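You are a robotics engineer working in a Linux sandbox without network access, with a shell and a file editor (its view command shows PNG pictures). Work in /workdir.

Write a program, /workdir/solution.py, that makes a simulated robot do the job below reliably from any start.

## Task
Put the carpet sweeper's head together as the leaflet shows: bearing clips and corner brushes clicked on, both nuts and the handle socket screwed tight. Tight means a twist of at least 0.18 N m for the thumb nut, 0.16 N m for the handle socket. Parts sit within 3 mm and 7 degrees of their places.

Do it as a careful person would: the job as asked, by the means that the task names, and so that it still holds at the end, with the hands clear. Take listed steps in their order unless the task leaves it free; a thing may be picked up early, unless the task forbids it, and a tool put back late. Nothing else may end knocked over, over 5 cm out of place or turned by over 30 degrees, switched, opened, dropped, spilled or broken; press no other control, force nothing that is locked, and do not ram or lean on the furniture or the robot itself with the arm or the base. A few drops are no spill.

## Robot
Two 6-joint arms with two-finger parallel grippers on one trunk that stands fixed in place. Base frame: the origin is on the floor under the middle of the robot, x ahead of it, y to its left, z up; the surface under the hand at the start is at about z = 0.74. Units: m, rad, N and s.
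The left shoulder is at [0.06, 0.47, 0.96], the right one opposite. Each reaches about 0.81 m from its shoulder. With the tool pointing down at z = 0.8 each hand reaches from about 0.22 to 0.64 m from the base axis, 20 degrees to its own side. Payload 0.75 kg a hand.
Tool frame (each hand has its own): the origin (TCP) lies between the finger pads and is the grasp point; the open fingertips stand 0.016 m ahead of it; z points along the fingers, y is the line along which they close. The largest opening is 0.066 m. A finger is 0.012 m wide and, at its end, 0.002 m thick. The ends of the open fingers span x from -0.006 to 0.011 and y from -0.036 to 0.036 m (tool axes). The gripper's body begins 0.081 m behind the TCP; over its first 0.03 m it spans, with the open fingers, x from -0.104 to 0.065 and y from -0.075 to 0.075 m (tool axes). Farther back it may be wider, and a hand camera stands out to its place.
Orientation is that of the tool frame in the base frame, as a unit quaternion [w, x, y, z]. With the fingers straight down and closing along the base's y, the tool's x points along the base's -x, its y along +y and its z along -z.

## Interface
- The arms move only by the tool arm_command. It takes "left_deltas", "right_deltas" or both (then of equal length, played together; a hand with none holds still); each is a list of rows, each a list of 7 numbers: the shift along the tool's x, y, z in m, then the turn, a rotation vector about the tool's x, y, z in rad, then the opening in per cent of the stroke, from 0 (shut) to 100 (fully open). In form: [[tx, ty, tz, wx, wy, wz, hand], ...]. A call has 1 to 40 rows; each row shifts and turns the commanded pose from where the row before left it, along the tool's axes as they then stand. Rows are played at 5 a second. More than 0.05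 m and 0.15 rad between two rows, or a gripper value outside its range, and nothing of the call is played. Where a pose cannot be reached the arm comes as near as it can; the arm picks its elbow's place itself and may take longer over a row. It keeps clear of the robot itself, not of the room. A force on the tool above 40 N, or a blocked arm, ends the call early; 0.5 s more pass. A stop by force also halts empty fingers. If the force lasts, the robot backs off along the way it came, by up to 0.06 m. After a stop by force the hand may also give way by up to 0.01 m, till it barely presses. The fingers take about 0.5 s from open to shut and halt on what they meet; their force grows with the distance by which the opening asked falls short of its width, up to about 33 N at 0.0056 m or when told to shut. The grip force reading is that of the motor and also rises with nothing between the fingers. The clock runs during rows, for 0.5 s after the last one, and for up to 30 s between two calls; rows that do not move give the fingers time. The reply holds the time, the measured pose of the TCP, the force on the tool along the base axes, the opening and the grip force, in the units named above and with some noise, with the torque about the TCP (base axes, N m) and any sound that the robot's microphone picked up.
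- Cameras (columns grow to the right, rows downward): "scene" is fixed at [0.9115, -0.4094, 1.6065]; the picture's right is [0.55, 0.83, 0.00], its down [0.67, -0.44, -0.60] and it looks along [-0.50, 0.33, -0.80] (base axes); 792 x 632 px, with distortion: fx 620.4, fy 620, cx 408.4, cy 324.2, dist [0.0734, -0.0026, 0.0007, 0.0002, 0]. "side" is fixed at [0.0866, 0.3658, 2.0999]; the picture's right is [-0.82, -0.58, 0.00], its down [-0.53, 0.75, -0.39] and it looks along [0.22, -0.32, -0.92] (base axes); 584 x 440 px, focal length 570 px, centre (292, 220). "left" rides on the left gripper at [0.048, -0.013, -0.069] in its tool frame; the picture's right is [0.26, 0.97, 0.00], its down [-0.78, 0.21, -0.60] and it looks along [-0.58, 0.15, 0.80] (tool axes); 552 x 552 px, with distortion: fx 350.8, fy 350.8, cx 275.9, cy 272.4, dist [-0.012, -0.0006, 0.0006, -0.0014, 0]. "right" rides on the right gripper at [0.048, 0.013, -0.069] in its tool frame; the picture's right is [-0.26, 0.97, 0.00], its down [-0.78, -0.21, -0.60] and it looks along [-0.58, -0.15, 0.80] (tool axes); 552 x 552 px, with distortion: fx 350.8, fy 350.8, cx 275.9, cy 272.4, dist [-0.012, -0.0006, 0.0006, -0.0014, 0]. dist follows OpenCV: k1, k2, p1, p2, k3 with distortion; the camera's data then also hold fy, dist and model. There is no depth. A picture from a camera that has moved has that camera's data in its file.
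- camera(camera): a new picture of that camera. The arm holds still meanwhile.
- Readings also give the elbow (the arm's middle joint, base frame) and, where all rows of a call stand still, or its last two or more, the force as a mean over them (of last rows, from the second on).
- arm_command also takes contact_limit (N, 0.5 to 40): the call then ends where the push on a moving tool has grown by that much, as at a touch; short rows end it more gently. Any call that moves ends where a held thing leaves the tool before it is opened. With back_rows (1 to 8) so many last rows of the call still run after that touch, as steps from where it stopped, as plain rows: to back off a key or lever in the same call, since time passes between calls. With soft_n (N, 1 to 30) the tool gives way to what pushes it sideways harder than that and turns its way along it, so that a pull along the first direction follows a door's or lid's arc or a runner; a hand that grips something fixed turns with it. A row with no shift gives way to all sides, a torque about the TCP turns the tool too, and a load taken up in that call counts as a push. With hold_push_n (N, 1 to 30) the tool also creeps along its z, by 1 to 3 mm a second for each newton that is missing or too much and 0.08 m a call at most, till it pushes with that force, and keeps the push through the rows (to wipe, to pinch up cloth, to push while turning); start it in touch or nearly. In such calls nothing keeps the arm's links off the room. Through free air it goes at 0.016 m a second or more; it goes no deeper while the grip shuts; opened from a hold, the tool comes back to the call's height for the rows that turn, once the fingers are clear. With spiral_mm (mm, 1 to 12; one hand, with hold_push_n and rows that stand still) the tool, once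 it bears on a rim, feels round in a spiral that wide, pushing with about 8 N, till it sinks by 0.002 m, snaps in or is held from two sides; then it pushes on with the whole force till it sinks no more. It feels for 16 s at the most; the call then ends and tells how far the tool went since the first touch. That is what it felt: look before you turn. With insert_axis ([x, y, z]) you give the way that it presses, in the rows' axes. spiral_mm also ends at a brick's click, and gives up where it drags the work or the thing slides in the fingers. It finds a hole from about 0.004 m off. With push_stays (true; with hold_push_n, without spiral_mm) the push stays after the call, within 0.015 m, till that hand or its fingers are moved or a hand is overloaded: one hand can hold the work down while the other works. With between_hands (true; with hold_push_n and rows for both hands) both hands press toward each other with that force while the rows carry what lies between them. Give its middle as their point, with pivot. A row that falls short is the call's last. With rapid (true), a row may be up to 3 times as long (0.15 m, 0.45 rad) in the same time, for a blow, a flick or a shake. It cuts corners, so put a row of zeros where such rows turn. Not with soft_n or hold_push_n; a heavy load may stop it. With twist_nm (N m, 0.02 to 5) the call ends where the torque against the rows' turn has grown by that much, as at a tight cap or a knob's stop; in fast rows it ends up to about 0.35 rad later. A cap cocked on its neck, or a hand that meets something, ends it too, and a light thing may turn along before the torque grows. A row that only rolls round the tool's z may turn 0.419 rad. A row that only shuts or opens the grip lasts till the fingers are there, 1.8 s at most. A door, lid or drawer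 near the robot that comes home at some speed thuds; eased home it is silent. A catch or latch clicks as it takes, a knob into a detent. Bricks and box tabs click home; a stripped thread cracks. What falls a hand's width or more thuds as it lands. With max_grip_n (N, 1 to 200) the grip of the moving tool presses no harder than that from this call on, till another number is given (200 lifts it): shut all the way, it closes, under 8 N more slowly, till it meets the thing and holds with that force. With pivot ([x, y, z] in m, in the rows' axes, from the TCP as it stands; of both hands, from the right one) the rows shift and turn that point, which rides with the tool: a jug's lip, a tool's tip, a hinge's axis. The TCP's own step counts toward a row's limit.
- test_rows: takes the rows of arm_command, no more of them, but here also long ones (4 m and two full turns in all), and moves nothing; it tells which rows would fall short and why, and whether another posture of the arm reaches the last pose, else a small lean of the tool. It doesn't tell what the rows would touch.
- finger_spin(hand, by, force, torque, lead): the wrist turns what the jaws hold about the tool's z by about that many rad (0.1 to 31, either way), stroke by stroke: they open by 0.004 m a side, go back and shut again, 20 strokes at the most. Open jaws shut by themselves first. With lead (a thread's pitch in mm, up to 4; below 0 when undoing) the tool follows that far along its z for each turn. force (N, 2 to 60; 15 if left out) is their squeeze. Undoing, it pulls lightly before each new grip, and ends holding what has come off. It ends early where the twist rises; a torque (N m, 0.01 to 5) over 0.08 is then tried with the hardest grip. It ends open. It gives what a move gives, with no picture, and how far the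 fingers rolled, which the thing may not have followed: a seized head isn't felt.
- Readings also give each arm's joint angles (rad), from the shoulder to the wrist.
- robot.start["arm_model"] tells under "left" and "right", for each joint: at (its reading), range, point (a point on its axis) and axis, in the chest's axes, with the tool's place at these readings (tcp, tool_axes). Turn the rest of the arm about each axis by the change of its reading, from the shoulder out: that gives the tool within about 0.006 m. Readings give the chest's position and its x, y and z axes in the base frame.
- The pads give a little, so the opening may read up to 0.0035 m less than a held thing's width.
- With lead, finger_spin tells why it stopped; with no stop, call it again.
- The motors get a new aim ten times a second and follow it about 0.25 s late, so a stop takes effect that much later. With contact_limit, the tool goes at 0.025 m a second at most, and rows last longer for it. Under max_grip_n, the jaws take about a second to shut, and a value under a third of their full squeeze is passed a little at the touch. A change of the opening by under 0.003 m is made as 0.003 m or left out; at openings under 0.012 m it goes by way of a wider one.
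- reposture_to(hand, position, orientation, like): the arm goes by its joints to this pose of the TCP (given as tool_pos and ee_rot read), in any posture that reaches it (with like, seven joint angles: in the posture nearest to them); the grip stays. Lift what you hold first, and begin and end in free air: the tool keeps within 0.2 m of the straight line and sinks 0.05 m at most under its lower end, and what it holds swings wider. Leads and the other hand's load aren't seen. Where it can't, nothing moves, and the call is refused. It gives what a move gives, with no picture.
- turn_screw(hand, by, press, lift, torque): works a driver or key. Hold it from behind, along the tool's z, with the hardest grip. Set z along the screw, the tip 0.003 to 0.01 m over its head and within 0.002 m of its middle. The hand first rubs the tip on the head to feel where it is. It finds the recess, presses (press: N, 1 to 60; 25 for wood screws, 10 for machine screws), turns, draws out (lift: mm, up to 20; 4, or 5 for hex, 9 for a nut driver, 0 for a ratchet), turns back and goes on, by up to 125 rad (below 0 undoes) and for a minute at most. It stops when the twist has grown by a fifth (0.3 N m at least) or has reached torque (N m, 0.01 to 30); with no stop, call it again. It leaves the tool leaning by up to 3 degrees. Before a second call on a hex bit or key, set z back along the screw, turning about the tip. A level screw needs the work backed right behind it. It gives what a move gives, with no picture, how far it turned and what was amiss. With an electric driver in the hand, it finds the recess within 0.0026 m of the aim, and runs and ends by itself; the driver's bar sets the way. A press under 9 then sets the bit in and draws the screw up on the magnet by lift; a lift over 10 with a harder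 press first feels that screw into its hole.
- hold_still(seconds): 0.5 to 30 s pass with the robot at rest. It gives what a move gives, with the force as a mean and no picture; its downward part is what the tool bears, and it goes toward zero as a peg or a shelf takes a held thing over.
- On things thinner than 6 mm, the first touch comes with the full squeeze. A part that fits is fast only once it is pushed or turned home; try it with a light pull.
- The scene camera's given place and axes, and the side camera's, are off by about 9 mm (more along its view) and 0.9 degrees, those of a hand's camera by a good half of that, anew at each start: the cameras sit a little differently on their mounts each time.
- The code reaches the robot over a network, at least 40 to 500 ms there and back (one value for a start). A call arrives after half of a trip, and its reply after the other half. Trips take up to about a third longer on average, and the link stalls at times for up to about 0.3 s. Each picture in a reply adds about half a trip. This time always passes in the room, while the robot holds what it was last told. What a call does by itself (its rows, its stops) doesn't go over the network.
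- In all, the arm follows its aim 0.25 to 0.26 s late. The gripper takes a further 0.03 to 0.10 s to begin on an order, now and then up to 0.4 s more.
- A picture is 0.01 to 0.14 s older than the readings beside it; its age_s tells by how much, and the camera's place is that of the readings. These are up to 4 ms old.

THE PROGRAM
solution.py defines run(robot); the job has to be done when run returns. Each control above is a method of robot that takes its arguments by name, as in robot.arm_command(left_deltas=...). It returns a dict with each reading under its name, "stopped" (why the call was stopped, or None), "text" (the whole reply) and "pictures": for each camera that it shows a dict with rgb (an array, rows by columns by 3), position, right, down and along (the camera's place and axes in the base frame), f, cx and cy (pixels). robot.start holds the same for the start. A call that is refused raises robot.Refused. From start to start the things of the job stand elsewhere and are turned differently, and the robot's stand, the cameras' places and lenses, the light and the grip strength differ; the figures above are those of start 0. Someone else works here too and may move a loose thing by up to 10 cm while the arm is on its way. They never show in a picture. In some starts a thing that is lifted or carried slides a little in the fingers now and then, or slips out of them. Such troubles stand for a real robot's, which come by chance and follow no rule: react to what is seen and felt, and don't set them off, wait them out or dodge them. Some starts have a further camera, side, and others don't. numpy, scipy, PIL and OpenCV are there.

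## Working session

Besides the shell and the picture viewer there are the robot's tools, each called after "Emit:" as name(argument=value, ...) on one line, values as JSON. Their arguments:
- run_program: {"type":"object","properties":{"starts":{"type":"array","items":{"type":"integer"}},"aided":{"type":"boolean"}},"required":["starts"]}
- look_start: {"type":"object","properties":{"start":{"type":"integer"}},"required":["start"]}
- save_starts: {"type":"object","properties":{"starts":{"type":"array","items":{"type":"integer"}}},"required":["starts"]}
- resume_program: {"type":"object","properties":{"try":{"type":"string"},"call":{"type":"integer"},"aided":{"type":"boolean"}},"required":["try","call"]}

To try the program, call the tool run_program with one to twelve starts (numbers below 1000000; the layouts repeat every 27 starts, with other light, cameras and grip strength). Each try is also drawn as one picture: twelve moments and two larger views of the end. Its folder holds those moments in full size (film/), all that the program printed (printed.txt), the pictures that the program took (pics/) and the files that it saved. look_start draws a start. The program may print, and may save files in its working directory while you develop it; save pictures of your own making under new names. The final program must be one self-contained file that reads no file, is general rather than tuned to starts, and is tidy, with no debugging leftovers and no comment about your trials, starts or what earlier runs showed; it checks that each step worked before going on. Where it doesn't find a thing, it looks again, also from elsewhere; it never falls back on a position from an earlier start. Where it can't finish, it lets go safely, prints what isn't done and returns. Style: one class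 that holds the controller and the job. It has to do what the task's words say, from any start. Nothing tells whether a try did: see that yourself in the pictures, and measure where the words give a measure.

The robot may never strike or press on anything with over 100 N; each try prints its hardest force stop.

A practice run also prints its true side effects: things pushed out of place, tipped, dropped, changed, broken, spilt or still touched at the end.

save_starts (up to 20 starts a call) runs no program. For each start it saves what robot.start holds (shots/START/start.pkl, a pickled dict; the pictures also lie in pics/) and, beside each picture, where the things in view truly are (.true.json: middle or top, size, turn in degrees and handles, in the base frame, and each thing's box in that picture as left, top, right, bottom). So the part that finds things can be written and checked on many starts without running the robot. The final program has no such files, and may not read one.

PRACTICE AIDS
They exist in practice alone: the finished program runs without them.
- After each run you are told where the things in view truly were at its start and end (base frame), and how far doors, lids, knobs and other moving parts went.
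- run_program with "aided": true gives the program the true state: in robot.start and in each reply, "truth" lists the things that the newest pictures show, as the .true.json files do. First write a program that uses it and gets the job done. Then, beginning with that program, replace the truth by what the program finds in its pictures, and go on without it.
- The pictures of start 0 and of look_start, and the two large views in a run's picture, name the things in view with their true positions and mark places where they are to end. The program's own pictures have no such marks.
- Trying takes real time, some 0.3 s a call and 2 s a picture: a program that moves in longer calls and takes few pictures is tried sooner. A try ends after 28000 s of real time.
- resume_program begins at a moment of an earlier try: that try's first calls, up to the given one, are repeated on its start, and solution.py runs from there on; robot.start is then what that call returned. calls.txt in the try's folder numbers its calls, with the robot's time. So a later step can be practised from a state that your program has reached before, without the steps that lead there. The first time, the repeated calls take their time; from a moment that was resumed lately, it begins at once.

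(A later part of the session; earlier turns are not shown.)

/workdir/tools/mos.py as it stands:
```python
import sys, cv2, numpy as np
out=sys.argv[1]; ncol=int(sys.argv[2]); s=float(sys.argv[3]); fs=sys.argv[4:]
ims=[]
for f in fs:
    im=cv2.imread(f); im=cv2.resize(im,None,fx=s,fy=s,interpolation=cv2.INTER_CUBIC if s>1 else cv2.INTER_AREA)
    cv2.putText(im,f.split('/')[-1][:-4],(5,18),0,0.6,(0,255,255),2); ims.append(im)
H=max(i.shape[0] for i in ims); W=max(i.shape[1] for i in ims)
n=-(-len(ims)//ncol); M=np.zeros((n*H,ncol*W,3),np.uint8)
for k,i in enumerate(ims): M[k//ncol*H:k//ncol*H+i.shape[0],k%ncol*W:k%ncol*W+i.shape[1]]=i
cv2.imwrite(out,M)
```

View /workdir/v/a.png

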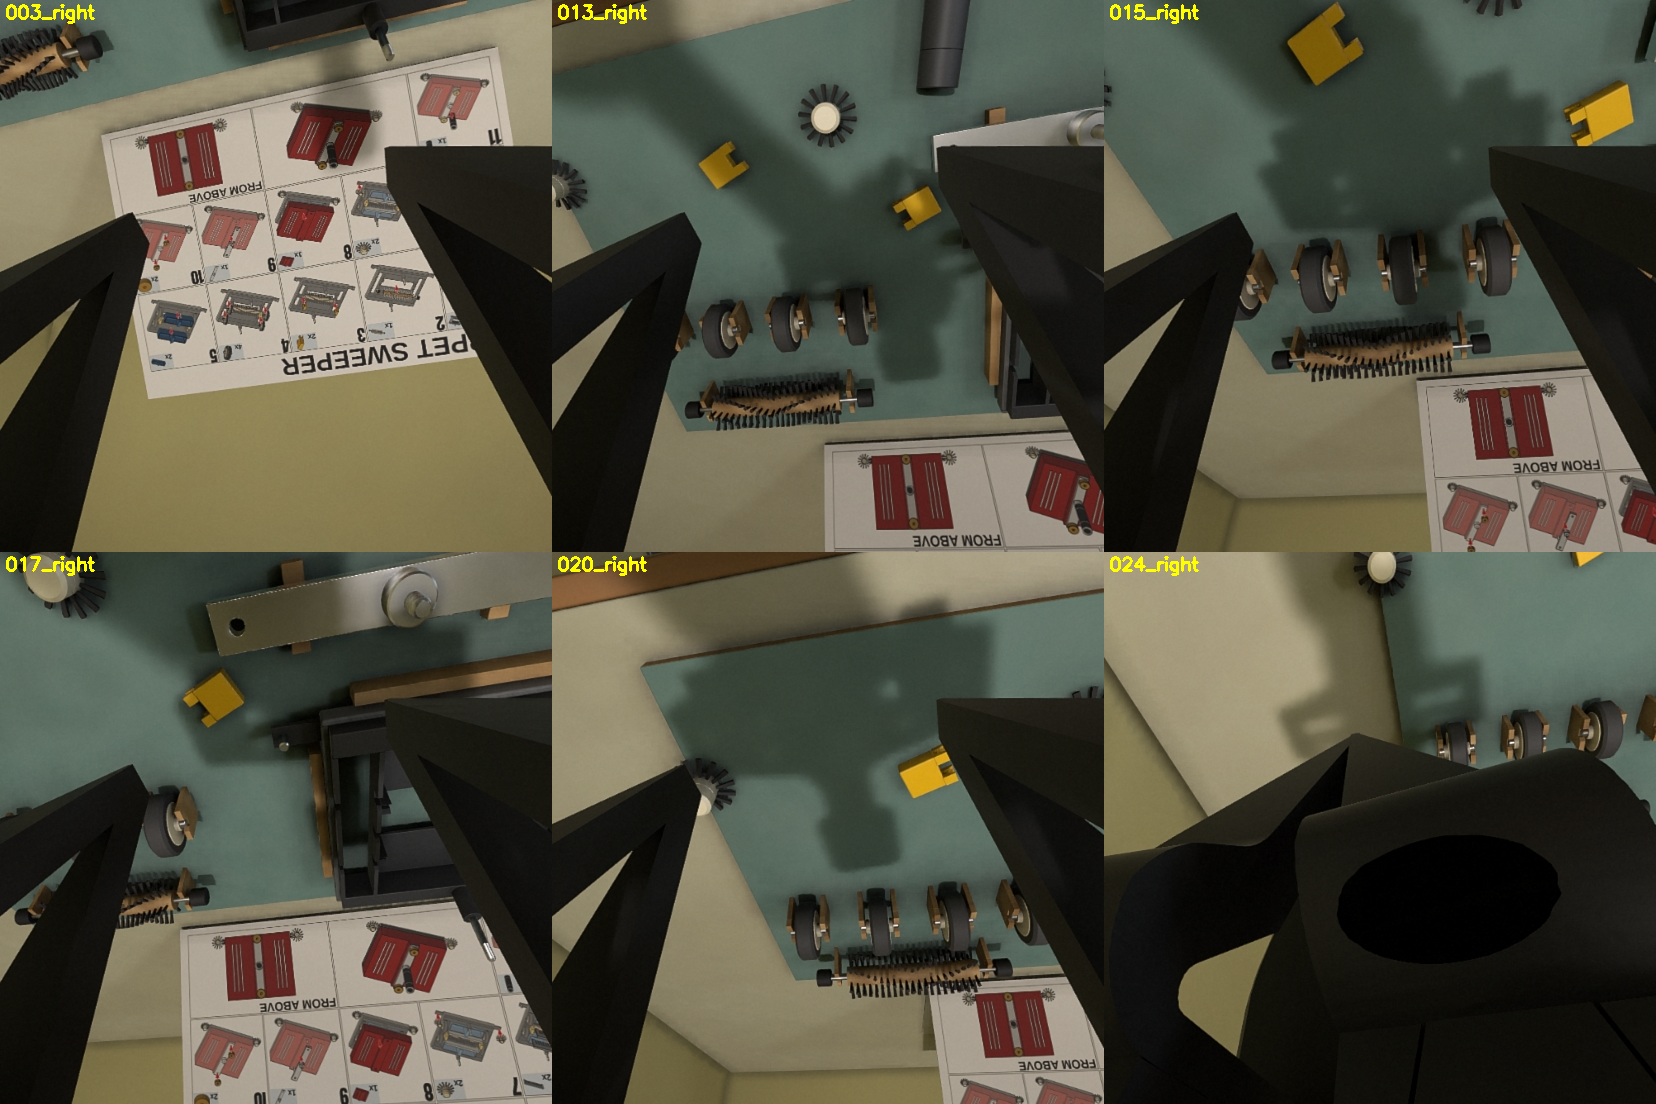

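View /workdir/v/b.png

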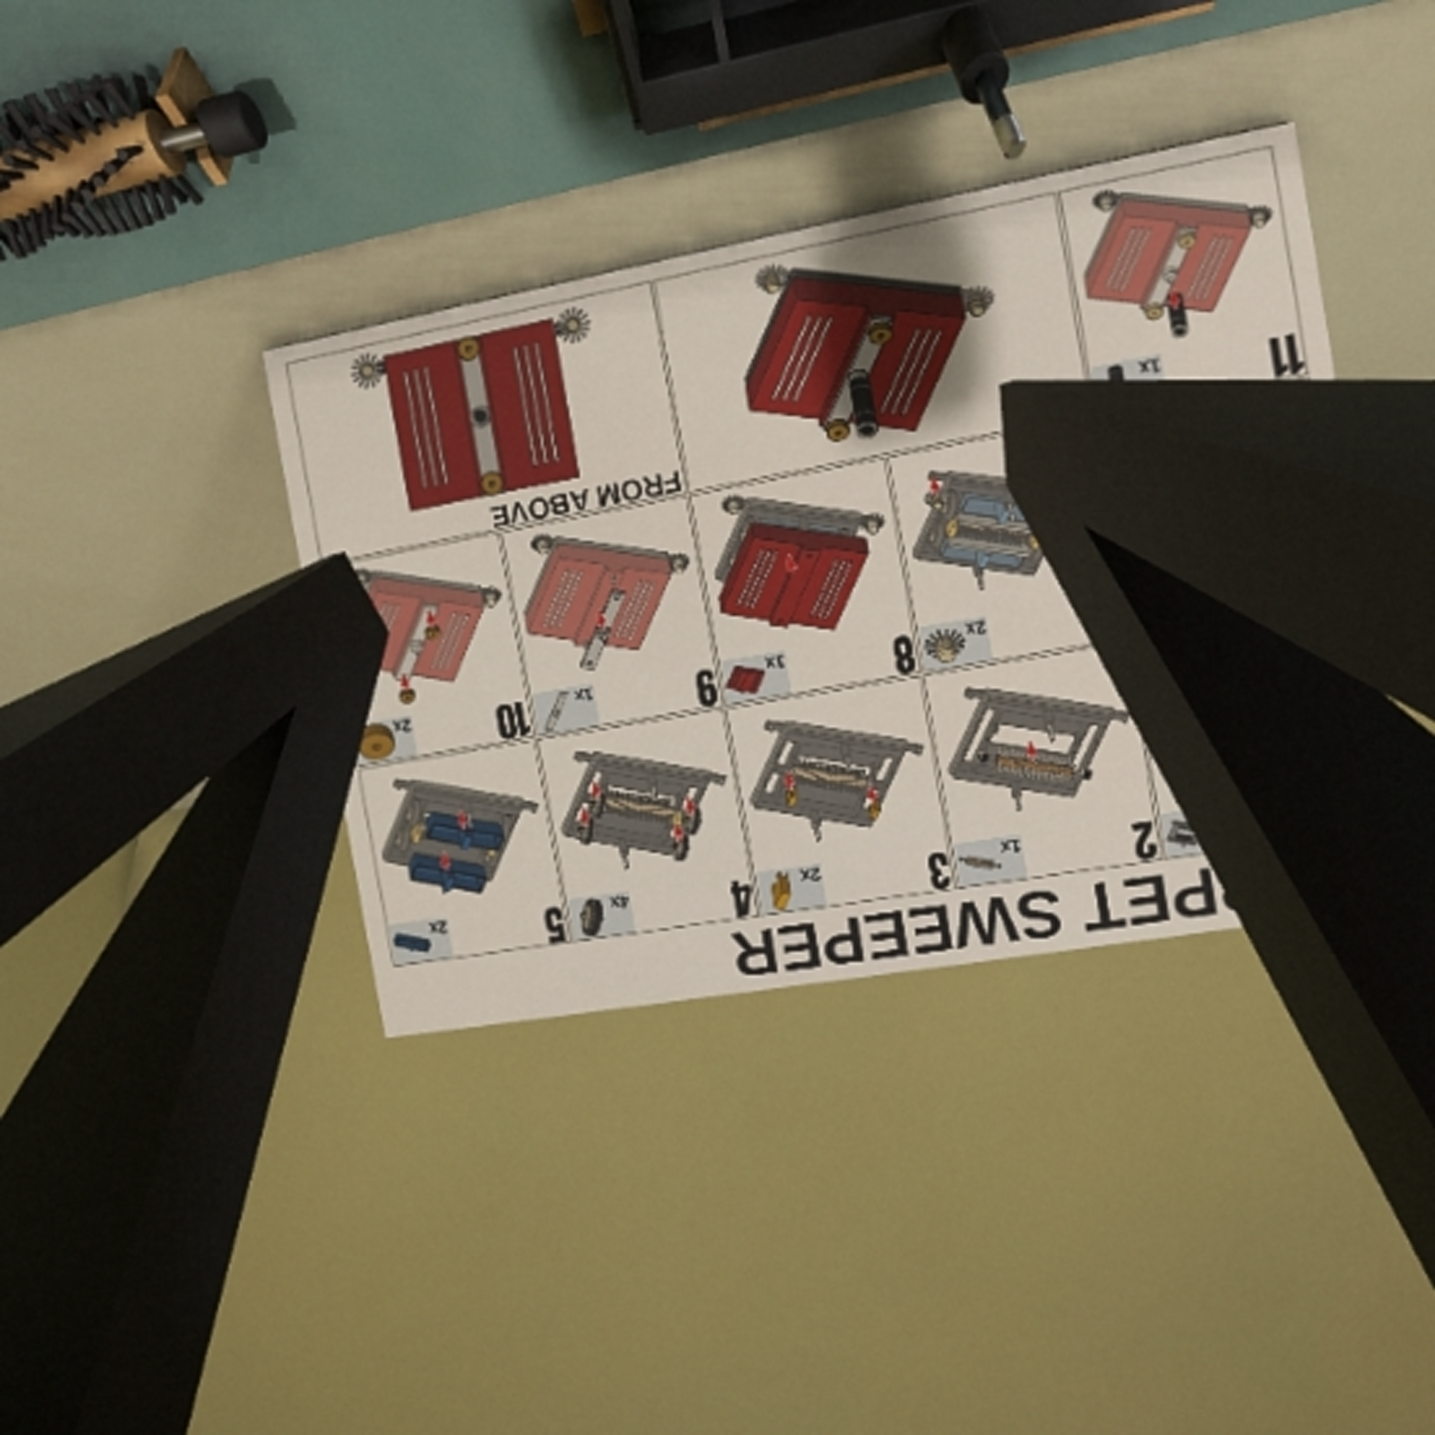

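```bash
cd /workdir; cat > tools/cam.py <<'E'
import numpy as np, json, cv2
def load(p):
    d=json.load(open(p[:-4]+'.json')); d['rgb']=cv2.imread(p)[:,:,::-1].copy(); return d
def KD(c): return np.array([[c['f'],0,c['cx']],[0,c.get('fy',c['f']),c['cy']],[0,0,1.]]), np.array(c.get('dist',[0]*5),float)
def ray(c,uv):
    K,D=KD(c); x=cv2.undistortPoints(np.array([[uv]],float),K,D)[0,0]
    d=x[0]*np.array(c['right'])+x[1]*np.array(c['down'])+np.array(c['along']); return np.array(c['position']),d/np.linalg.norm(d)
def onz(c,uv,z):
    o,d=ray(c,uv); return o+d*(z-o[2])/d[2]
E
python3 - <<'E'
import sys; sys.path.insert(0,'tools')
from cam import *
c=load('shots/0/pics/000_scene.png')
f=lambda x,y:(150+x/2.2,150+y/2.2)
for n,p,z in [('near stud',(684,378),0.82),('far stud',(832,540),0.82),('peg R',(537,513),0.775),('peg L',(808,360),0.775),('c1',(560,490),.78),('c2',(780,366),.78),('c3',(937,524),.78),('c4',(705,672),.78),('yoke stud',(565,400),.792),('yokeholeR',(475,467),.77),('yokeholeL',(650,371),.77),('hoodhole1',(988,255),.797),('hoodhole2',(1144,387),.797),('mat',(48,588),.748),('mat',(276,1047),.748),('mat',(1276,372),.748)]:
    print(n,np.round(onz(c,f(*p),z),3))
E
```

```text
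near stud [ 0.466 -0.016  0.82 ]
far stud [ 0.627 -0.014  0.82 ]
peg R [ 0.48  -0.151  0.775]
peg L [0.479 0.096 0.775]
c1 [ 0.475 -0.129  0.78 ]
c2 [0.475 0.072 0.78 ]
c3 [0.643 0.076 0.78 ]
c4 [ 0.643 -0.126  0.78 ]
yoke stud [ 0.418 -0.087  0.792]
yokeholeR [ 0.419 -0.166  0.77 ]
yokeholeL [ 0.418 -0.008  0.77 ]
hoodhole1 [0.487 0.267 0.797]
hoodhole2 [0.644 0.27  0.797]
mat [ 0.328 -0.459  0.748]
mat [ 0.68  -0.455  0.748]
mat [0.672 0.405 0.748]
```

```bash
cd /workdir; mkdir -p src; cat > src/kin.py <<'E'
import math
import numpy as np
import cv2

def rot(v):
    """Rotation matrix of a rotation vector."""
    return cv2.Rodrigues(np.asarray(v, float).reshape(3))[0]

def rotvec(R):
    """Rotation vector of a rotation matrix."""
    v = np.array([R[2, 1] - R[1, 2], R[0, 2] - R[2, 0], R[1, 0] - R[0, 1]]) / 2
    s, c = np.linalg.norm(v), (np.trace(R) - 1) / 2
    if s < 1e-4 and c < 0:
        return cv2.Rodrigues(np.ascontiguousarray(R, float))[0].ravel()
    return v * (math.atan2(s, c) / s) if s > 1e-12 else v

def rx(a):
    c, s = math.cos(a), math.sin(a)
    return np.array([[1, 0, 0], [0, c, -s], [0, s, c]])

def ry(a):
    c, s = math.cos(a), math.sin(a)
    return np.array([[c, 0, s], [0, 1, 0], [-s, 0, c]])

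def rz(a):
    c, s = math.cos(a), math.sin(a)
    return np.array([[c, -s, 0], [s, c, 0], [0, 0, 1]])

def pose(p=(0, 0, 0), R=None):
    T = np.eye(4)
    T[:3, 3] = p
    if R is not None:
        T[:3, :3] = R
    return T

def inv(T):
    return pose(-T[:3, :3].T @ T[:3, 3], T[:3, :3].T)

def apply(T, P):
    return np.asarray(P, float) @ T[:3, :3].T + T[:3, 3]

def unit(v):
    v = np.asarray(v, float)
    return v / (np.linalg.norm(v, axis=-1, keepdims=True) + 1e-12)

def quat_matrix(q):
    w, x, y, z = unit(q)
    return np.array([[1 - 2 * (y * y + z * z), 2 * (x * y - w * z), 2 * (x * z + w * y)],
                     [2 * (x * y + w * z), 1 - 2 * (x * x + z * z), 2 * (y * z - w * x)],
                     [2 * (x * z - w * y), 2 * (y * z + w * x), 1 - 2 * (x * x + y * y)]])

def wrap(a):
    return (a + np.pi) % (2 * np.pi) - np.pi

UPPER, FORE, HAND = math.hypot(0.3, 0.06), 0.3, 0.2
CRANK = math.atan2(0.06, 0.3)
SHOULDER = {'left': np.array([0.06, 0.47, 0.96]), 'right': np.array([0.06, -0.47, 0.96])}
SIGN = {'left': np.array([-1, 1, 1, -1, 1, -1.]), 'right': np.ones(6)}
LOW = np.array([-3.05, -1.81, CRANK, -3.05, -1.83, -3.05])
HIGH = np.array([3.05, 1.22, 3.1, 3.05, 2.19, 3.05])
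FLANGE = ry(np.pi / 2)

def chain(hand, q):
    """Tool pose, and the points and axes of the six joints."""
    s = SHOULDER[hand]
    R0 = rz(q[0])
    elbow = s + R0 @ ry(q[1]) @ np.array([0.06, 0, 0.3])
    R2 = R0 @ ry(q[1] + q[2] - np.pi / 2)
    wrist = elbow + R2[:, 0] * FORE
    R3 = R2 @ rx(q[3])
    R4 = R3 @ ry(q[4])
    T = pose(wrist + R4[:, 0] * HAND, R4 @ rx(q[5]) @ FLANGE)
    return T, np.array([s, s, elbow, wrist, wrist, wrist]), np.array([R0[:, 2], R0[:, 1], R0[:, 1], R2[:, 0], R3[:, 1], R4[:, 0]])

def fk(hand, q):
    return chain(hand, q)[0]

def jacobian(hand, q):
    T, P, A = chain(hand, q)
    return np.vstack([np.cross(A, T[:3, 3] - P).T, A.T])

def stretch(hand, T):
    return np.linalg.norm(T[:3, 3] - HAND * T[:3, 2] - SHOULDER[hand])

def ik(hand, T):
    """Joint angles for a tool pose, with the elbow up; None if out of reach."""
    w = T[:3, 3] - HAND * T[:3, 2] - SHOULDER[hand]
    d = math.sqrt(w @ w)
    if not 0.12 < d < UPPER + FORE:
        return None
    bend = math.acos((d * d - UPPER ** 2 - FORE ** 2) / (2 * UPPER * FORE))
    rise = math.asin(w[2] / d) + math.atan2(FORE * math.sin(bend), UPPER + FORE * math.cos(bend))
    q0, q1, q2 = math.atan2(w[1], w[0]), np.pi / 2 - CRANK - rise, bend + CRANK
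    M = (rz(q0) @ ry(q1 + q2 - np.pi / 2)).T @ T[:3, :3] @ FLANGE.T
    return np.array([q0, q1, q2, math.atan2(M[1, 0], -M[2, 0]), math.acos(min(1, max(-1, M[0, 0]))), math.atan2(M[0, 1], M[0, 2])])
E
python3 - <<'E'
import sys,pickle; sys.path.insert(0,'src')
from kin import *
np.set_printoptions(precision=4,suppress=True,linewidth=150)
for s in range(4):
  d=pickle.load(open(f'shots/{s}/start.pkl','rb'))
  for h in ('left','right'):
    q=np.delete(d['arm_model'][h]['at'],2)*SIGN[h]
    T=fk(h,q); Tm=pose(d[h+'_tool_pos'],quat_matrix(d[h+'_ee_rot']))
    print(h,T[:3,3]-Tm[:3,3],rotvec(T[:3,:3]@Tm[:3,:3].T),ik(h,Tm)-np.delete(d[h+'_joint angles'],2)*SIGN[h])
    p=d['pictures'][h]; C=pose(p['position'],np.array([p['right'],p['down'],p['along']]).T)
    print((inv(Tm)@C)[:3].ravel(),p['cx'],p['cy'],p['dist'])
E
```

```text
left [ 0.0002 -0.0004 -0.0005] [ 0.0007  0.0019 -0.0007] [-0.0011 -0.0034  0.0046  0.0015 -0.0018 -0.0011]
[ 0.2556 -0.776  -0.5765  0.0477  0.9668  0.2042  0.1537 -0.0126 -0.0015 -0.5966  0.8025 -0.0692] 275.9 272.4 [-0.012  -0.0006  0.0006 -0.0014  0.    ]
right [ 0.0002  0.0004 -0.0003] [0.     0.0003 0.0003] [ 0.0007 -0.001   0.0016  0.     -0.0012 -0.0004]
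[-0.2571 -0.7751 -0.5772  0.048   0.9664 -0.2068 -0.1527  0.0118 -0.001  -0.5969  0.8022 -0.0691] 275.9 272.4 [-0.012  -0.0006  0.0006 -0.0014  0.    ]
left [ 0.0002 -0.0003 -0.0004] [ 0.0012 -0.0008 -0.0014] [ 0.0008 -0.0015  0.0008 -0.0011  0.0006 -0.0003]
[ 0.2556 -0.7746 -0.5783  0.0478  0.9667  0.2048  0.153  -0.0128 -0.0001 -0.5983  0.8012 -0.069 ] 275.9 272.4 [-0.012  -0.0006  0.0006 -0.0014  0.    ]
right [ 0.0004  0.0002 -0.0004] [0.0001 0.0006 0.0014] [ 0.0007 -0.0028  0.0008 -0.0008 -0.0003  0.0018]
[-0.2549 -0.7757 -0.5774  0.0487  0.967  -0.204  -0.1528  0.0124  0.0006 -0.5973  0.802  -0.069 ] 275.9 272.4 [-0.012  -0.0006  0.0006 -0.0014  0.    ]
left [ 0.0003 -0.0005 -0.0004] [ 0.0014  0.0014 -0.0001] [-0.0004 -0.0034  0.0046  0.0002 -0.0012  0.0006]
[ 0.2561 -0.7755 -0.5769  0.0476  0.9666  0.2048  0.1538 -0.0132 -0.0011 -0.597   0.8022 -0.069 ] 275.9 272.4 [-0.012  -0.0006  0.0006 -0.0014  0.    ]
right [ 0.0001  0.0004 -0.0004] [0.0001 0.0019 0.0012] [ 0.0001 -0.0029  0.0007 -0.0006 -0.0003  0.001 ]
[-0.2559 -0.7759 -0.5766  0.0486  0.9666 -0.2054 -0.1526  0.0132  0.0001 -0.5964  0.8026 -0.0692] 275.9 272.4 [-0.012  -0.0006  0.0006 -0.0014  0.    ]
left [ 0.0002 -0.0005 -0.0003] [ 0.0012  0.0018 -0.0016] [ 0.0006 -0.0031  0.0052  0.     -0.0035 -0.0014]
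[ 0.2558 -0.7775 -0.5743  0.0477  0.9666  0.205   0.153  -0.0124 -0.0011 -0.5945  0.8042 -0.0695] 275.9 272.4 [-0.012  -0.0006  0.0006 -0.0014  0.    ]
right [ 0.0001  0.0003 -0.0003] [-0.0015  0.0008  0.0005] [-0.0007 -0.0016  0.0012  0.0007 -0.0016 -0.0006]
[-0.2556 -0.7767 -0.5757  0.047   0.9668 -0.2039 -0.1542  0.0122  0.0025 -0.596   0.803  -0.0692] 275.9 272.4 [-0.012  -0.0006  0.0006 -0.0014  0.    ]
```

```bash
cd /workdir; cat > src/dev.py <<'E'
import pickle, time
import numpy as np
from kin import *
np.set_printoptions(precision=4,suppress=True,linewidth=170)
CAM={'left':pose([0.0478,-0.0128,-0.0692],np.array([[0.2557,0.9667,0],[-0.776,0.205,-0.5966],[-0.5766,0.1535,0.8025]]).T),
     'right':pose([0.0478,0.0128,-0.0692],np.array([[-0.2557,0.9667,0],[-0.776,-0.205,-0.5966],[-0.5766,-0.1535,0.8025]]).T)}
for h in CAM: CAM[h][:3,:3]=rot(rotvec(CAM[h][:3,:3]))
HULL=np.array([[x,y,z] for x in(-0.104,0.065) for y in(-.075,.075) for z in(-.081,-.13)]+[[0,.036,.016],[0,-.036,.016]])
def tool(p,tilt,head,roll=0):
    "tool leaning by tilt toward heading; roll 0: camera underneath"
    return pose(p,rz(head)@ry(np.pi-tilt)@rz(roll))
def reachable(h,T,m=0.598):
    q=ik(h,T)
    return q is not None and stretch(h,T)<m and np.all(q>LOW+.05) and np.all(q<HIGH-.05) and q[4]>0.15
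def look_pose(h,target,dirn,dist,zmin=0.85):
    best=None; rng=np.random.default_rng(0); target=np.array(target); dirn=unit(dirn)
    for i in range(6000):
        a=unit(dirn+rng.normal(size=3)*rng.choice([.05,.2,.5])); d=dist*np.exp(rng.normal()*.2)
        r=rng.uniform(-np.pi,np.pi)
        x=unit(np.cross(a,[.01,.02,1])); R=np.array([x,np.cross(a,x),a]).T@rz(r)@rx(-0.25)
        T=pose(target-a*d,R)@inv(CAM[h])
        if apply(T,HULL)[:,2].min()<zmin or not reachable(h,T): continue
        q=ik(h,T)
        c=(1-a@dirn)*8+np.log(d/dist)**2*4+0.01*q[5]**2+0.02*q[3]**2
        if best is None or c<best[0]: best=(c,T)
    return best[1]
class Dev:
    def __init__(s,robot):
        s.robot=robot; s.r=robot.start; s.log=[]; s.g={}
        s.cmd={h:s.meas(h) for h in('left','right')}
        for h in s.cmd: s.g[h]=min(100,s.r[h+'_width']/0.066*100)
    def meas(s,h): return pose(s.r[h+'_tool_pos'],quat_matrix(s.r[h+'_ee_rot']))
    def qm(s,h): return np.delete(s.r[h+'_joint angles'],2)*SIGN[h]
    def rows(s,h,Ts,g):
        rows=[];C=s.cmd[h]
        for T in Ts:
            D=inv(C)@T; rows.append([float(x) for x in [*D[:3,3],*rotvec(D[:3,:3]),g]]); C=T
        return rows
    def play(s,h,Ts,g=None,quiet=False,**kw):
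        if g is not None: s.g[h]=g
        for i in range(0,len(Ts),40):
            rows=s.rows(h,Ts[i:i+40],s.g[h])
            s.r=s.robot.arm_command(**{h+'_deltas':rows},**kw); s.cmd[h]=Ts[i:i+40][-1]
            s.log.append(dict(kind='move',h=h,cmd=s.cmd[h],r={k:v for k,v in s.r.items() if k!='pictures'}))
            if s.r['stopped']: break
        M=s.meas(h)
        if not quiet: print(h,'t',s.r['time'],'at',M[:3,3],'err',(M[:3,3]-s.cmd[h][:3,3])*1e3,np.degrees(rotvec(M[:3,:3]@s.cmd[h][:3,:3].T)).round(2),'F',s.r[h+'_force'],'w',s.r[h+'_width'],s.r['stopped'] or '',s.extra())
        return s.r
    def extra(s):
        std=('time','left_','right_','chest','left joints','right joints')
        return [l for l in s.r['text'].split('\n') if not l.startswith(std)]
    def joint(s,h,T,g=None,**kw):
        q0=ik(h,s.cmd[h]); q1=ik(h,T); n=1
        while True:
            Ts=[fk(h,q0+(q1-q0)*(i+1)/n) for i in range(n)]
            r=np.array(s.rows(h,Ts,0))
            if np.linalg.norm(r[:,:3],axis=1).max()<0.04 and np.linalg.norm(r[:,3:6],axis=1).max()<0.14: break
            n+=1
        return s.play(h,Ts+[Ts[-1]],g,**kw)
    def line(s,h,T,g=None,step=0.02,hold=1,**kw):
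        A=s.cmd[h]; w=rotvec(A[:3,:3].T@T[:3,:3]); d=T[:3,3]-A[:3,3]
        n=int(max(np.linalg.norm(d)/step,np.linalg.norm(w)/0.12))+1
        Ts=[pose(A[:3,3]+d*(i+1)/n,A[:3,:3]@rot(w*(i+1)/n)) for i in range(n)]
        return s.play(h,Ts+[T]*hold,g,**kw)
    def pic(s,c,tag=''):
        r=s.robot.camera(camera=c); p=r['pictures'][c]
        s.log.append(dict(kind='pic',c=c,tag=tag,pic=p,r={k:v for k,v in s.r.items() if k!='pictures'},truth=r.get('truth')))
        return p
    def save(s): pickle.dump(s.log,open('log.pkl','wb'))
E
cat > solution.py <<'E'
import sys; sys.path.insert(0,'/workdir/src')
from dev import *
def run(robot):
    d=Dev(robot)
    C=np.array([0.505,0.025,0.77])
    park={'left':tool([0.3,0.42,1.0],0,0),'right':tool([0.3,-0.42,1.0],0,0)}
    d.joint('right',park['right'])
    def look(h,t,dirn,dist,zmin=.85):
        T=look_pose(h,t,dirn,dist,zmin); d.joint(h,T); d.pic(h)
    for h,sg in (('left',1),('right',-1)):
        look(h,C,[0,0,-1],0.28)
        look(h,C,[0.6,0,-1],0.26)
        look(h,C,[0,-0.6*sg,-1],0.26)
        look(h,C+[0,.07*sg,0],[0,0,-1],0.15)
        look(h,C+[0,.07*sg,0],[0,-0.8*sg,-1],0.15)
        look(h,C+[0,-.07*sg,0],[0,-1.2*sg,-1],0.2)
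        look(h,C+[0,.07*sg,0],[0.8,0,-1],0.15)
        look(h,C+[0,.07*sg,0],[0,0.6*sg,-1],0.16)
        look(h,C+[-0.08,.1*sg,0],[1,-0.5*sg,-1],0.15,.83)
        look(h,C+[-0.08,0,0.03],[1,-0.5*sg,-0.6],0.16,.83)
        if h=='left':
            for t in ([0.335,0.185,.77],[0.335,0.365,.77],[0.52,0.325,.78],[0.365,-0.035,.775],[0.272,0.041,.755]):
                look(h,t,[0,0,-1],0.26 if t[0]>.5 else 0.17,.82); look(h,t,[1,-.3,-.8],0.22 if t[0]>.5 else 0.16,.82)
        else:
            for t in ([0.57,-0.285,.773],[0.48,-0.22,.773],[0.426,-0.182,.752],[0.295,-0.294,.76]):
                look(h,t,[0,0,-1],0.18 if t[0]>.5 else 0.12,.81); look(h,t,[1,.5,-.8],0.18 if t[0]>.5 else 0.12,.81)
            look(h,[0.48,-0.369,.773],[.2,1,-.5],0.12,.8)
        d.joint(h,park[h])
    for g in (80,60,45,30,15,0):
        d.play('right',[d.cmd['right']]*3,g); d.pic('right')
    d.pic('scene')
    # friction
    h='right'; T=tool([0.5,-0.15,0.9],0.5,0.6); d.joint(h,T,100); q0=ik(h,T)
    for dq in [.03,.02,.015,.01,.005,0,-.005,-.01,-.015,-.02,-.025,-.03,-.028,-.026,-.02,-.01,0,.01,.012,.014,.016]:
        d.play(h,[fk(h,q0+dq)],quiet=True); print(dq,ik(h,d.meas(h))-q0,d.qm(h)-q0,d.r['right_force'])
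    d.save()
E
```

```text
(no output)
```

Emit:
run_program(starts=[3], aided=true)

```text
start 3: the program ran to its end; ended at 184 s after 116 calls; force stops 0; side effects: none; picture: runs/005_start3/film.png
truly, at the start (base frame, m): brush roller middle [0.57, -0.285, 0.773], turned 0.0 degrees; sweeper wheel middle [0.48, -0.195, 0.773], turned 0.0 degrees; sweeper wheel middle [0.48, -0.253, 0.773], turned 0.0 degrees; fluff pan middle [0.372, 0.365, 0.771], turned -90.0 degrees; brush comb middle [0.365, 0.185, 0.771], turned -90.0 degrees; sweeper wheel middle [0.48, -0.311, 0.773], turned 0.0 degrees; sweeper wheel middle [0.48, -0.369, 0.773], turned 0.0 degrees; fluff pan middle [0.302, 0.365, 0.771], turned -90.0 degrees; brush comb middle [0.305, 0.185, 0.771], turned -90.0 degrees; sweeper hood middle [0.52, 0.325, 0.772], turned -90.0 degrees; handle yoke middle [0.365, -0.035, 0.775], turned 0.0 degrees; bearing clip middle [0.426, -0.182, 0.752], turned 175.0 degrees; corner brush middle [0.295, -0.294, 0.759], turned 25.0 degrees; thumb nut middle [0.272, 0.041, 0.755], turned -177.0 degrees; bearing clip middle [0.587, -0.16, 0.752], turned 63.0 degrees; corner brush middle [0.277, -0.386, 0.759], turned 114.0 degrees
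truly, at the end (base frame, m): brush roller middle [0.569, -0.285, 0.773], turned 0.0 degrees; sweeper wheel middle [0.479, -0.195, 0.773], turned 0.0 degrees; sweeper wheel middle [0.48, -0.252, 0.773], turned 1.0 degrees; fluff pan middle [0.372, 0.365, 0.771], turned -90.0 degrees; brush comb middle [0.365, 0.185, 0.771], turned -90.0 degrees; sweeper wheel middle [0.479, -0.311, 0.773], turned 0.0 degrees; sweeper wheel middle [0.479, -0.369, 0.773], turned 0.0 degrees; fluff pan middle [0.302, 0.365, 0.771], turned -90.0 degrees; brush comb middle [0.305, 0.185, 0.771], turned -90.0 degrees; sweeper hood middle [0.52, 0.325, 0.772], turned -90.0 degrees; handle yoke middle [0.365, -0.035, 0.775], turned 0.0 degrees; bearing clip middle [0.426, -0.182, 0.752], turned 175.0 degrees; corner brush middle [0.295, -0.294, 0.759], turned 25.0 degrees; thumb nut middle [0.272, 0.041, 0.755], turned -177.0 degrees; bearing clip middle [0.587, -0.16, 0.752], turned 63.0 degrees; corner brush middle [0.277, -0.386, 0.759], turned 114.0 degrees
0] w 0.0656  []
0.03 [0.0272 0.019  0.0231 0.0221 0.0244 0.031 ] [0.026  0.0221 0.0205 0.0221 0.0253 0.0315] [1.1, 1.4, 2.7]
0.02 [0.0213 0.0206 0.025  0.0243 0.0235 0.0237] [0.021  0.0221 0.0225 0.0241 0.0253 0.0245] [-2.8, -2.4, 0.0]
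0.015 [0.0155 0.0199 0.0251 0.0215 0.0179 0.0088] [0.016  0.0221 0.0225 0.0221 0.0203 0.0085] [-3.7, -3.3, -0.4]
0.01 [0.009  0.0206 0.0214 0.0242 0.0123 0.0018] [0.011  0.0221 0.0195 0.0201 0.0133 0.0045] [-4.6, -1.9, -2.0]
0.005 [0.0047 0.0205 0.0107 0.0178 0.0123 0.0012] [ 0.004   0.0221  0.0085  0.0191  0.0133 -0.0005] [-4.1, -2.0, -1.8]
0 [ 0.0008  0.0189  0.0073  0.0063  0.0011 -0.0006] [0.     0.0221 0.0035 0.0051 0.0043 0.0015] [-0.8, 0.8, -3.2]
-0.005 [-0.0051  0.0195  0.0038  0.0049 -0.0007 -0.0146] [-0.005   0.0221 -0.0005  0.0051  0.0003 -0.0165] [-2.5, -1.2, -3.4]
-0.01 [-0.0091  0.0193 -0.0017 -0.0041 -0.0029 -0.0196] [-0.008   0.0221 -0.0055 -0.0079 -0.0007 -0.0175] [0.0, -0.3, -4.3]
-0.015 [-0.0153  0.0179 -0.0079 -0.006  -0.0071 -0.0232] [-0.015   0.0211 -0.0105 -0.0079 -0.0067 -0.0235] [1.1, 1.5, -4.5]
-0.02 [-0.0198  0.0124 -0.0147 -0.0079 -0.0068 -0.0278] [-0.021   0.0151 -0.0155 -0.0079 -0.0077 -0.0305] [0.2, 0.9, -4.3]
-0.025 [-0.0265  0.0068 -0.0168 -0.009  -0.0193 -0.0349] [-0.026   0.0081 -0.0195 -0.0079 -0.0187 -0.0385] [-0.7, -0.2, -5.1]
-0.03 [-0.0283  0.0029 -0.0234 -0.0199 -0.0209 -0.0393] [-0.028   0.0051 -0.0245 -0.0229 -0.0217 -0.0375] [-0.6, 0.5, -4.8]
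-0.028 [-0.0272  0.0025 -0.0249 -0.0195 -0.0237 -0.0391] [-0.028   0.0051 -0.0265 -0.0159 -0.0237 -0.0425] [-2.1, -0.4, -5.4]
-0.026 [-0.0283  0.0022 -0.0257 -0.0151 -0.0233 -0.0431] [-0.028   0.0031 -0.0275 -0.0159 -0.0237 -0.0425] [4.0, 2.4, -2.1]
-0.02 [-0.0238  0.0005 -0.0234 -0.0158 -0.0186 -0.0244] [-0.024   0.0031 -0.0275 -0.0149 -0.0167 -0.0265] [1.4, 0.1, -2.8]
-0.01 [-0.0137  0.0009 -0.0186 -0.0098 -0.014  -0.0158] [-0.015   0.0031 -0.0205 -0.0059 -0.0137 -0.0215] [6.1, 3.9, 0.4]
0 [-0.0048  0.0005 -0.0161 -0.0022  0.0044 -0.0039] [-0.005   0.0031 -0.0175 -0.0039  0.0043 -0.0025] [2.1, 1.3, 2.1]
0.01 [0.0048 0.002  0.0013 0.0131 0.0066 0.002 ] [ 0.004   0.0031 -0.0005  0.0151  0.0063 -0.0005] [2.0, 0.7, 3.2]
0.012 [0.0081 0.0041 0.0032 0.0129 0.0129 0.0061] [0.007  0.0071 0.0015 0.0151 0.0133 0.0035] [0.1, -0.9, 1.7]
0.014 [0.0102 0.0058 0.0074 0.0167 0.0121 0.0082] [0.011  0.0081 0.0055 0.0151 0.0133 0.0085] [1.5, 1.3, 2.9]
0.016 [0.0122 0.0051 0.012  0.0187 0.0114 0.0134] [0.013  0.0081 0.0065 0.0201 0.0163 0.0105] [0.0, 0.4, 2.5]
```

```bash
cd /workdir; cat > tools/dump.py <<'E'
import sys,pickle,cv2,os
run=sys.argv[1]; L=pickle.load(open(run+'/log.pkl','rb')); os.makedirs(run+'/p',exist_ok=True); k=0
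for e in L:
    if e['kind']=='pic': cv2.imwrite(f"{run}/p/{k:02d}{e['c'][0]}.png",e['pic']['rgb'][:,:,::-1]); k+=1
print(k)
E
python3 tools/dump.py runs/005_start3; grep -v "^[-0]" runs/005_start3/printed.txt | cut -c1-170 | head -24; python3 tools/mos.py v/a.png 3 1.1 runs/005_start3/p/0[0-8]l.png
```

```text
46
right t 2.4 at [ 0.3007 -0.4185  0.998 ] err [ 0.7  1.5 -2. ] [0.23 1.03 0.23] F [7.6, 1.4, 3.0] w 0.0659  []
left t 5.6 at [0.5029 0.0465 0.9733] err [-1.7507  0.0664  4.2981] [ 0.11  0.03 -0.28] F [-13.8, 10.7, -3.3] w 0.0659  []
left t 9.5 at [0.4344 0.0255 0.9158] err [  1.2428  -1.0205 -10.959 ] [0.63 0.74 0.19] F [6.7, -7.8, 0.4] w 0.0659  []
left t 12.5 at [0.5264 0.1206 0.9217] err [ 0.2652 -1.7393  4.5729] [-0.13 -0.24  0.33] F [-17.7, 7.1, 0.0] w 0.0659  []
left t 15.2 at [0.5169 0.1101 0.8653] err [-0.2669  0.381  -4.3583] [-0.25  0.62 -0.08] F [9.8, -5.6, 2.3] w 0.0659  []
left t 20.3 at [0.5056 0.1388 0.8495] err [ -2.1018   1.0402 -17.2838] [0.66 2.23 0.32] F [10.8, -6.1, -2.1] w 0.0659  []
left t 22.2 at [0.5103 0.0447 0.8697] err [1.1566 2.1919 3.895 ] [ 0.25  0.05 -0.17] F [-12.6, 9.4, 0.6] w 0.0659  []
left t 26.0 at [0.4656 0.0961 0.8503] err [ -1.0779   1.7784 -16.555 ] [ 1.12  1.47 -0.13] F [10.9, -11.0, -2.3] w 0.0659  []
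left t 29.9 at [0.4977 0.0665 0.8799] err [ 0.1912 -0.68    4.2972] [-0.45 -0.09  0.04] F [-10.3, 11.2, -1.3] w 0.0659  []
left t 34.5 at [0.3778 0.1517 0.8391] err [-0.3317  1.1018 -8.0086] [0.64 0.71 0.45] F [6.9, -6.7, -3.3] w 0.0659  []
left t 36.4 at [0.3769 0.0511 0.8602] err [0.633  1.3842 5.5413] [-0.51  0.24  0.04] F [-3.0, 7.8, 1.9] w 0.0659  []
left t 39.8 at [0.3535 0.1777 0.8654] err [-0.3914 -2.5592  4.9264] [-0.35 -0.57 -0.32] F [-8.6, 6.2, 0.1] w 0.0659  []
left t 43.6 at [0.2845 0.204  0.8336] err [ 1.4694  0.3358 -2.6616] [ 0.6  -0.02  0.6 ] F [4.6, -6.6, -4.5] w 0.0659  []
left t 47.4 at [0.3531 0.3579 0.8637] err [-0.7914 -2.3592  3.2264] [-0.57 -0.64 -0.14] F [-7.4, 3.4, -1.2] w 0.0659  []
left t 51.2 at [0.2868 0.3844 0.8364] err [-0.638  -4.2866 -0.7485] [-0.96  0.32 -0.13] F [6.8, -1.4, -1.5] w 0.0659  []
left t 56.4 at [0.5373 0.326  0.9544] err [-0.2912 -0.5473  2.8621] [-0.73 -0.12 -0.02] F [-18.0, 5.7, -5.0] w 0.0659  []
left t 59.3 at [0.4299 0.3516 0.8702] err [-1.0891 -0.5367 -5.7574] [-0.35  1.29  0.42] F [8.8, -2.7, -3.4] w 0.0659  []
left t 63.0 at [ 0.3798 -0.023   0.8675] err [ 2.3839 -0.3954  5.7452] [-0.09 -0.44  0.11] F [-12.7, 15.3, -1.1] w 0.0659  []
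left t 66.2 at [ 0.314  -0.0138  0.8275] err [  0.9694   2.5358 -13.7616] [1.82 0.31 0.44] F [3.7, -11.4, -4.3] w 0.0659  []
left t 70.0 at [0.281  0.0213 0.8471] err [ 0.9117 -1.626   4.7667] [-0.41 -0.65  0.06] F [-6.8, 14.4, -0.8] w 0.0659  []
left t 73.8 at [0.2193 0.0677 0.8286] err [ 1.724   1.8649 -7.4966] [ 1.37 -0.15  0.11] F [0.7, -7.9, -3.8] w 0.0659  []
left t 77.7 at [0.3019 0.4178 0.9985] err [ 1.9 -2.2 -1.5] [-0.92  0.23 -0.11] F [8.2, -2.2, 1.2] w 0.0659  []
right t 81.7 at [ 0.4933 -0.0012  0.961 ] err [-0.4915 -3.4418  0.3468] [-0.53  0.09  0.13] F [-13.9, -14.5, -2.7] w 0.0659  []
right t 85.4 at [0.4277 0.0209 0.9353] err [ 1.0755 -0.6939  2.6577] [ 0.08  0.03 -0.19] F [-11.3, -16.7, -2.9] w 0.0659  []
```

View /workdir/v/a.png

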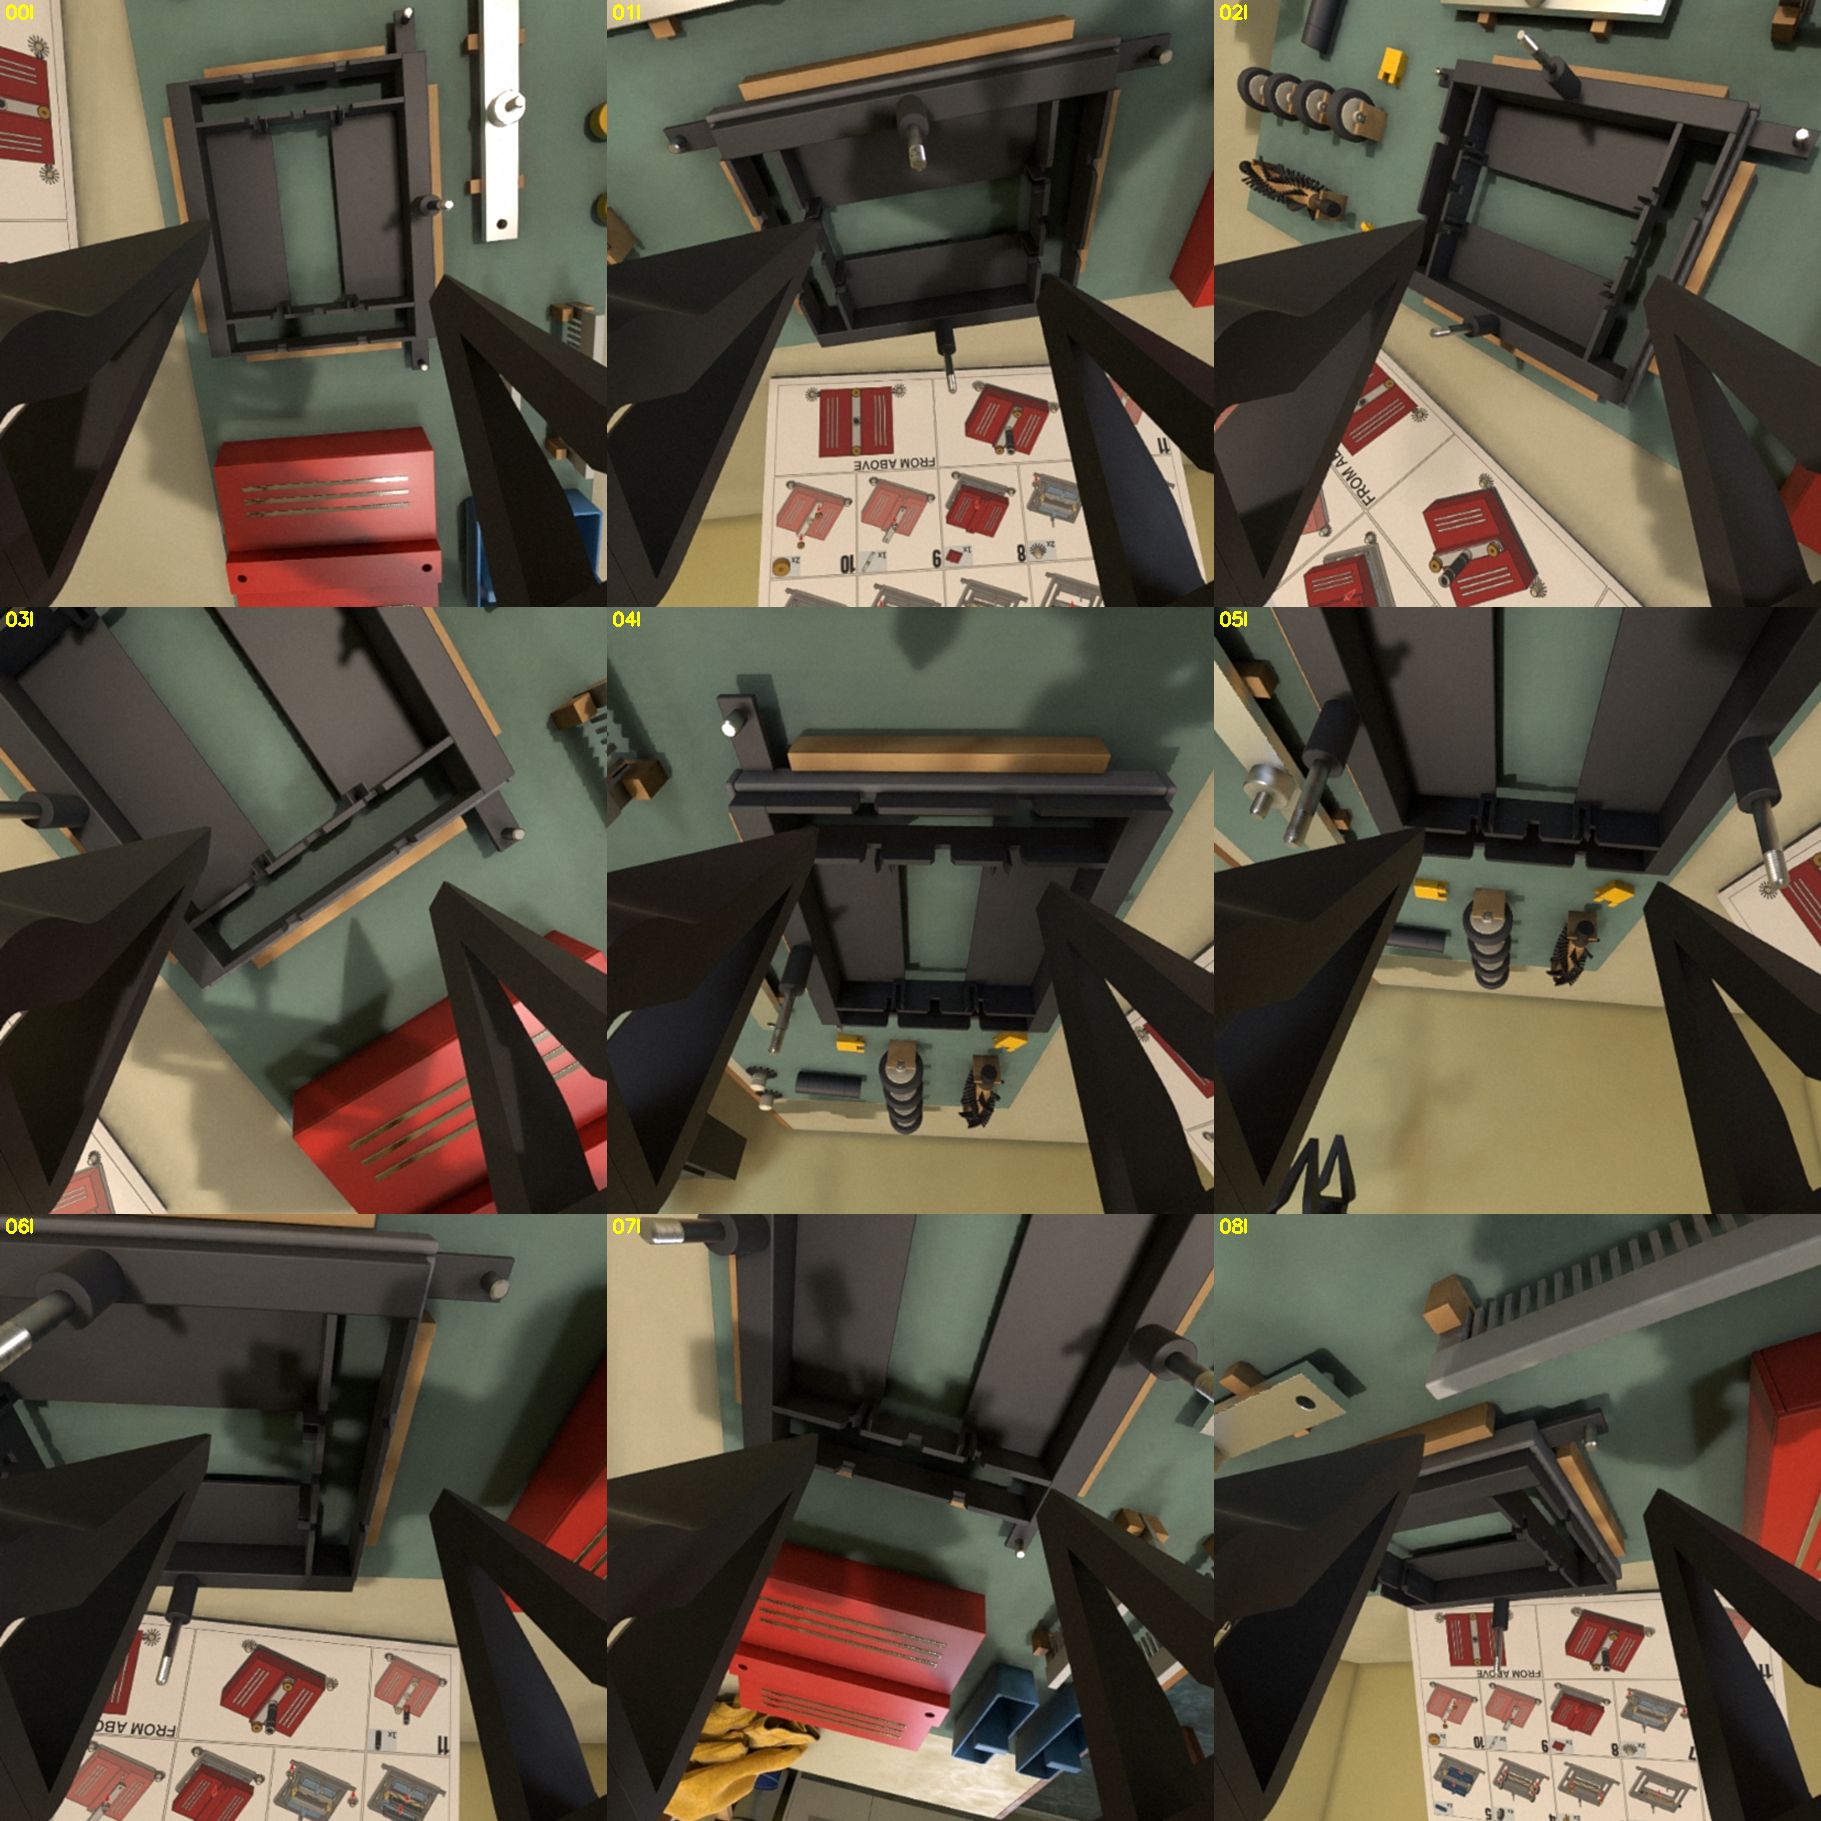

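```bash
cd /workdir; python3 tools/mos.py v/a.png 4 0.9 runs/005_start3/p/09l.png runs/005_start3/p/1?l.png; python3 tools/mos.py v/b.png 3 1.1 runs/005_start3/p/3[0-8]r.png
```

```text
(no output)
```

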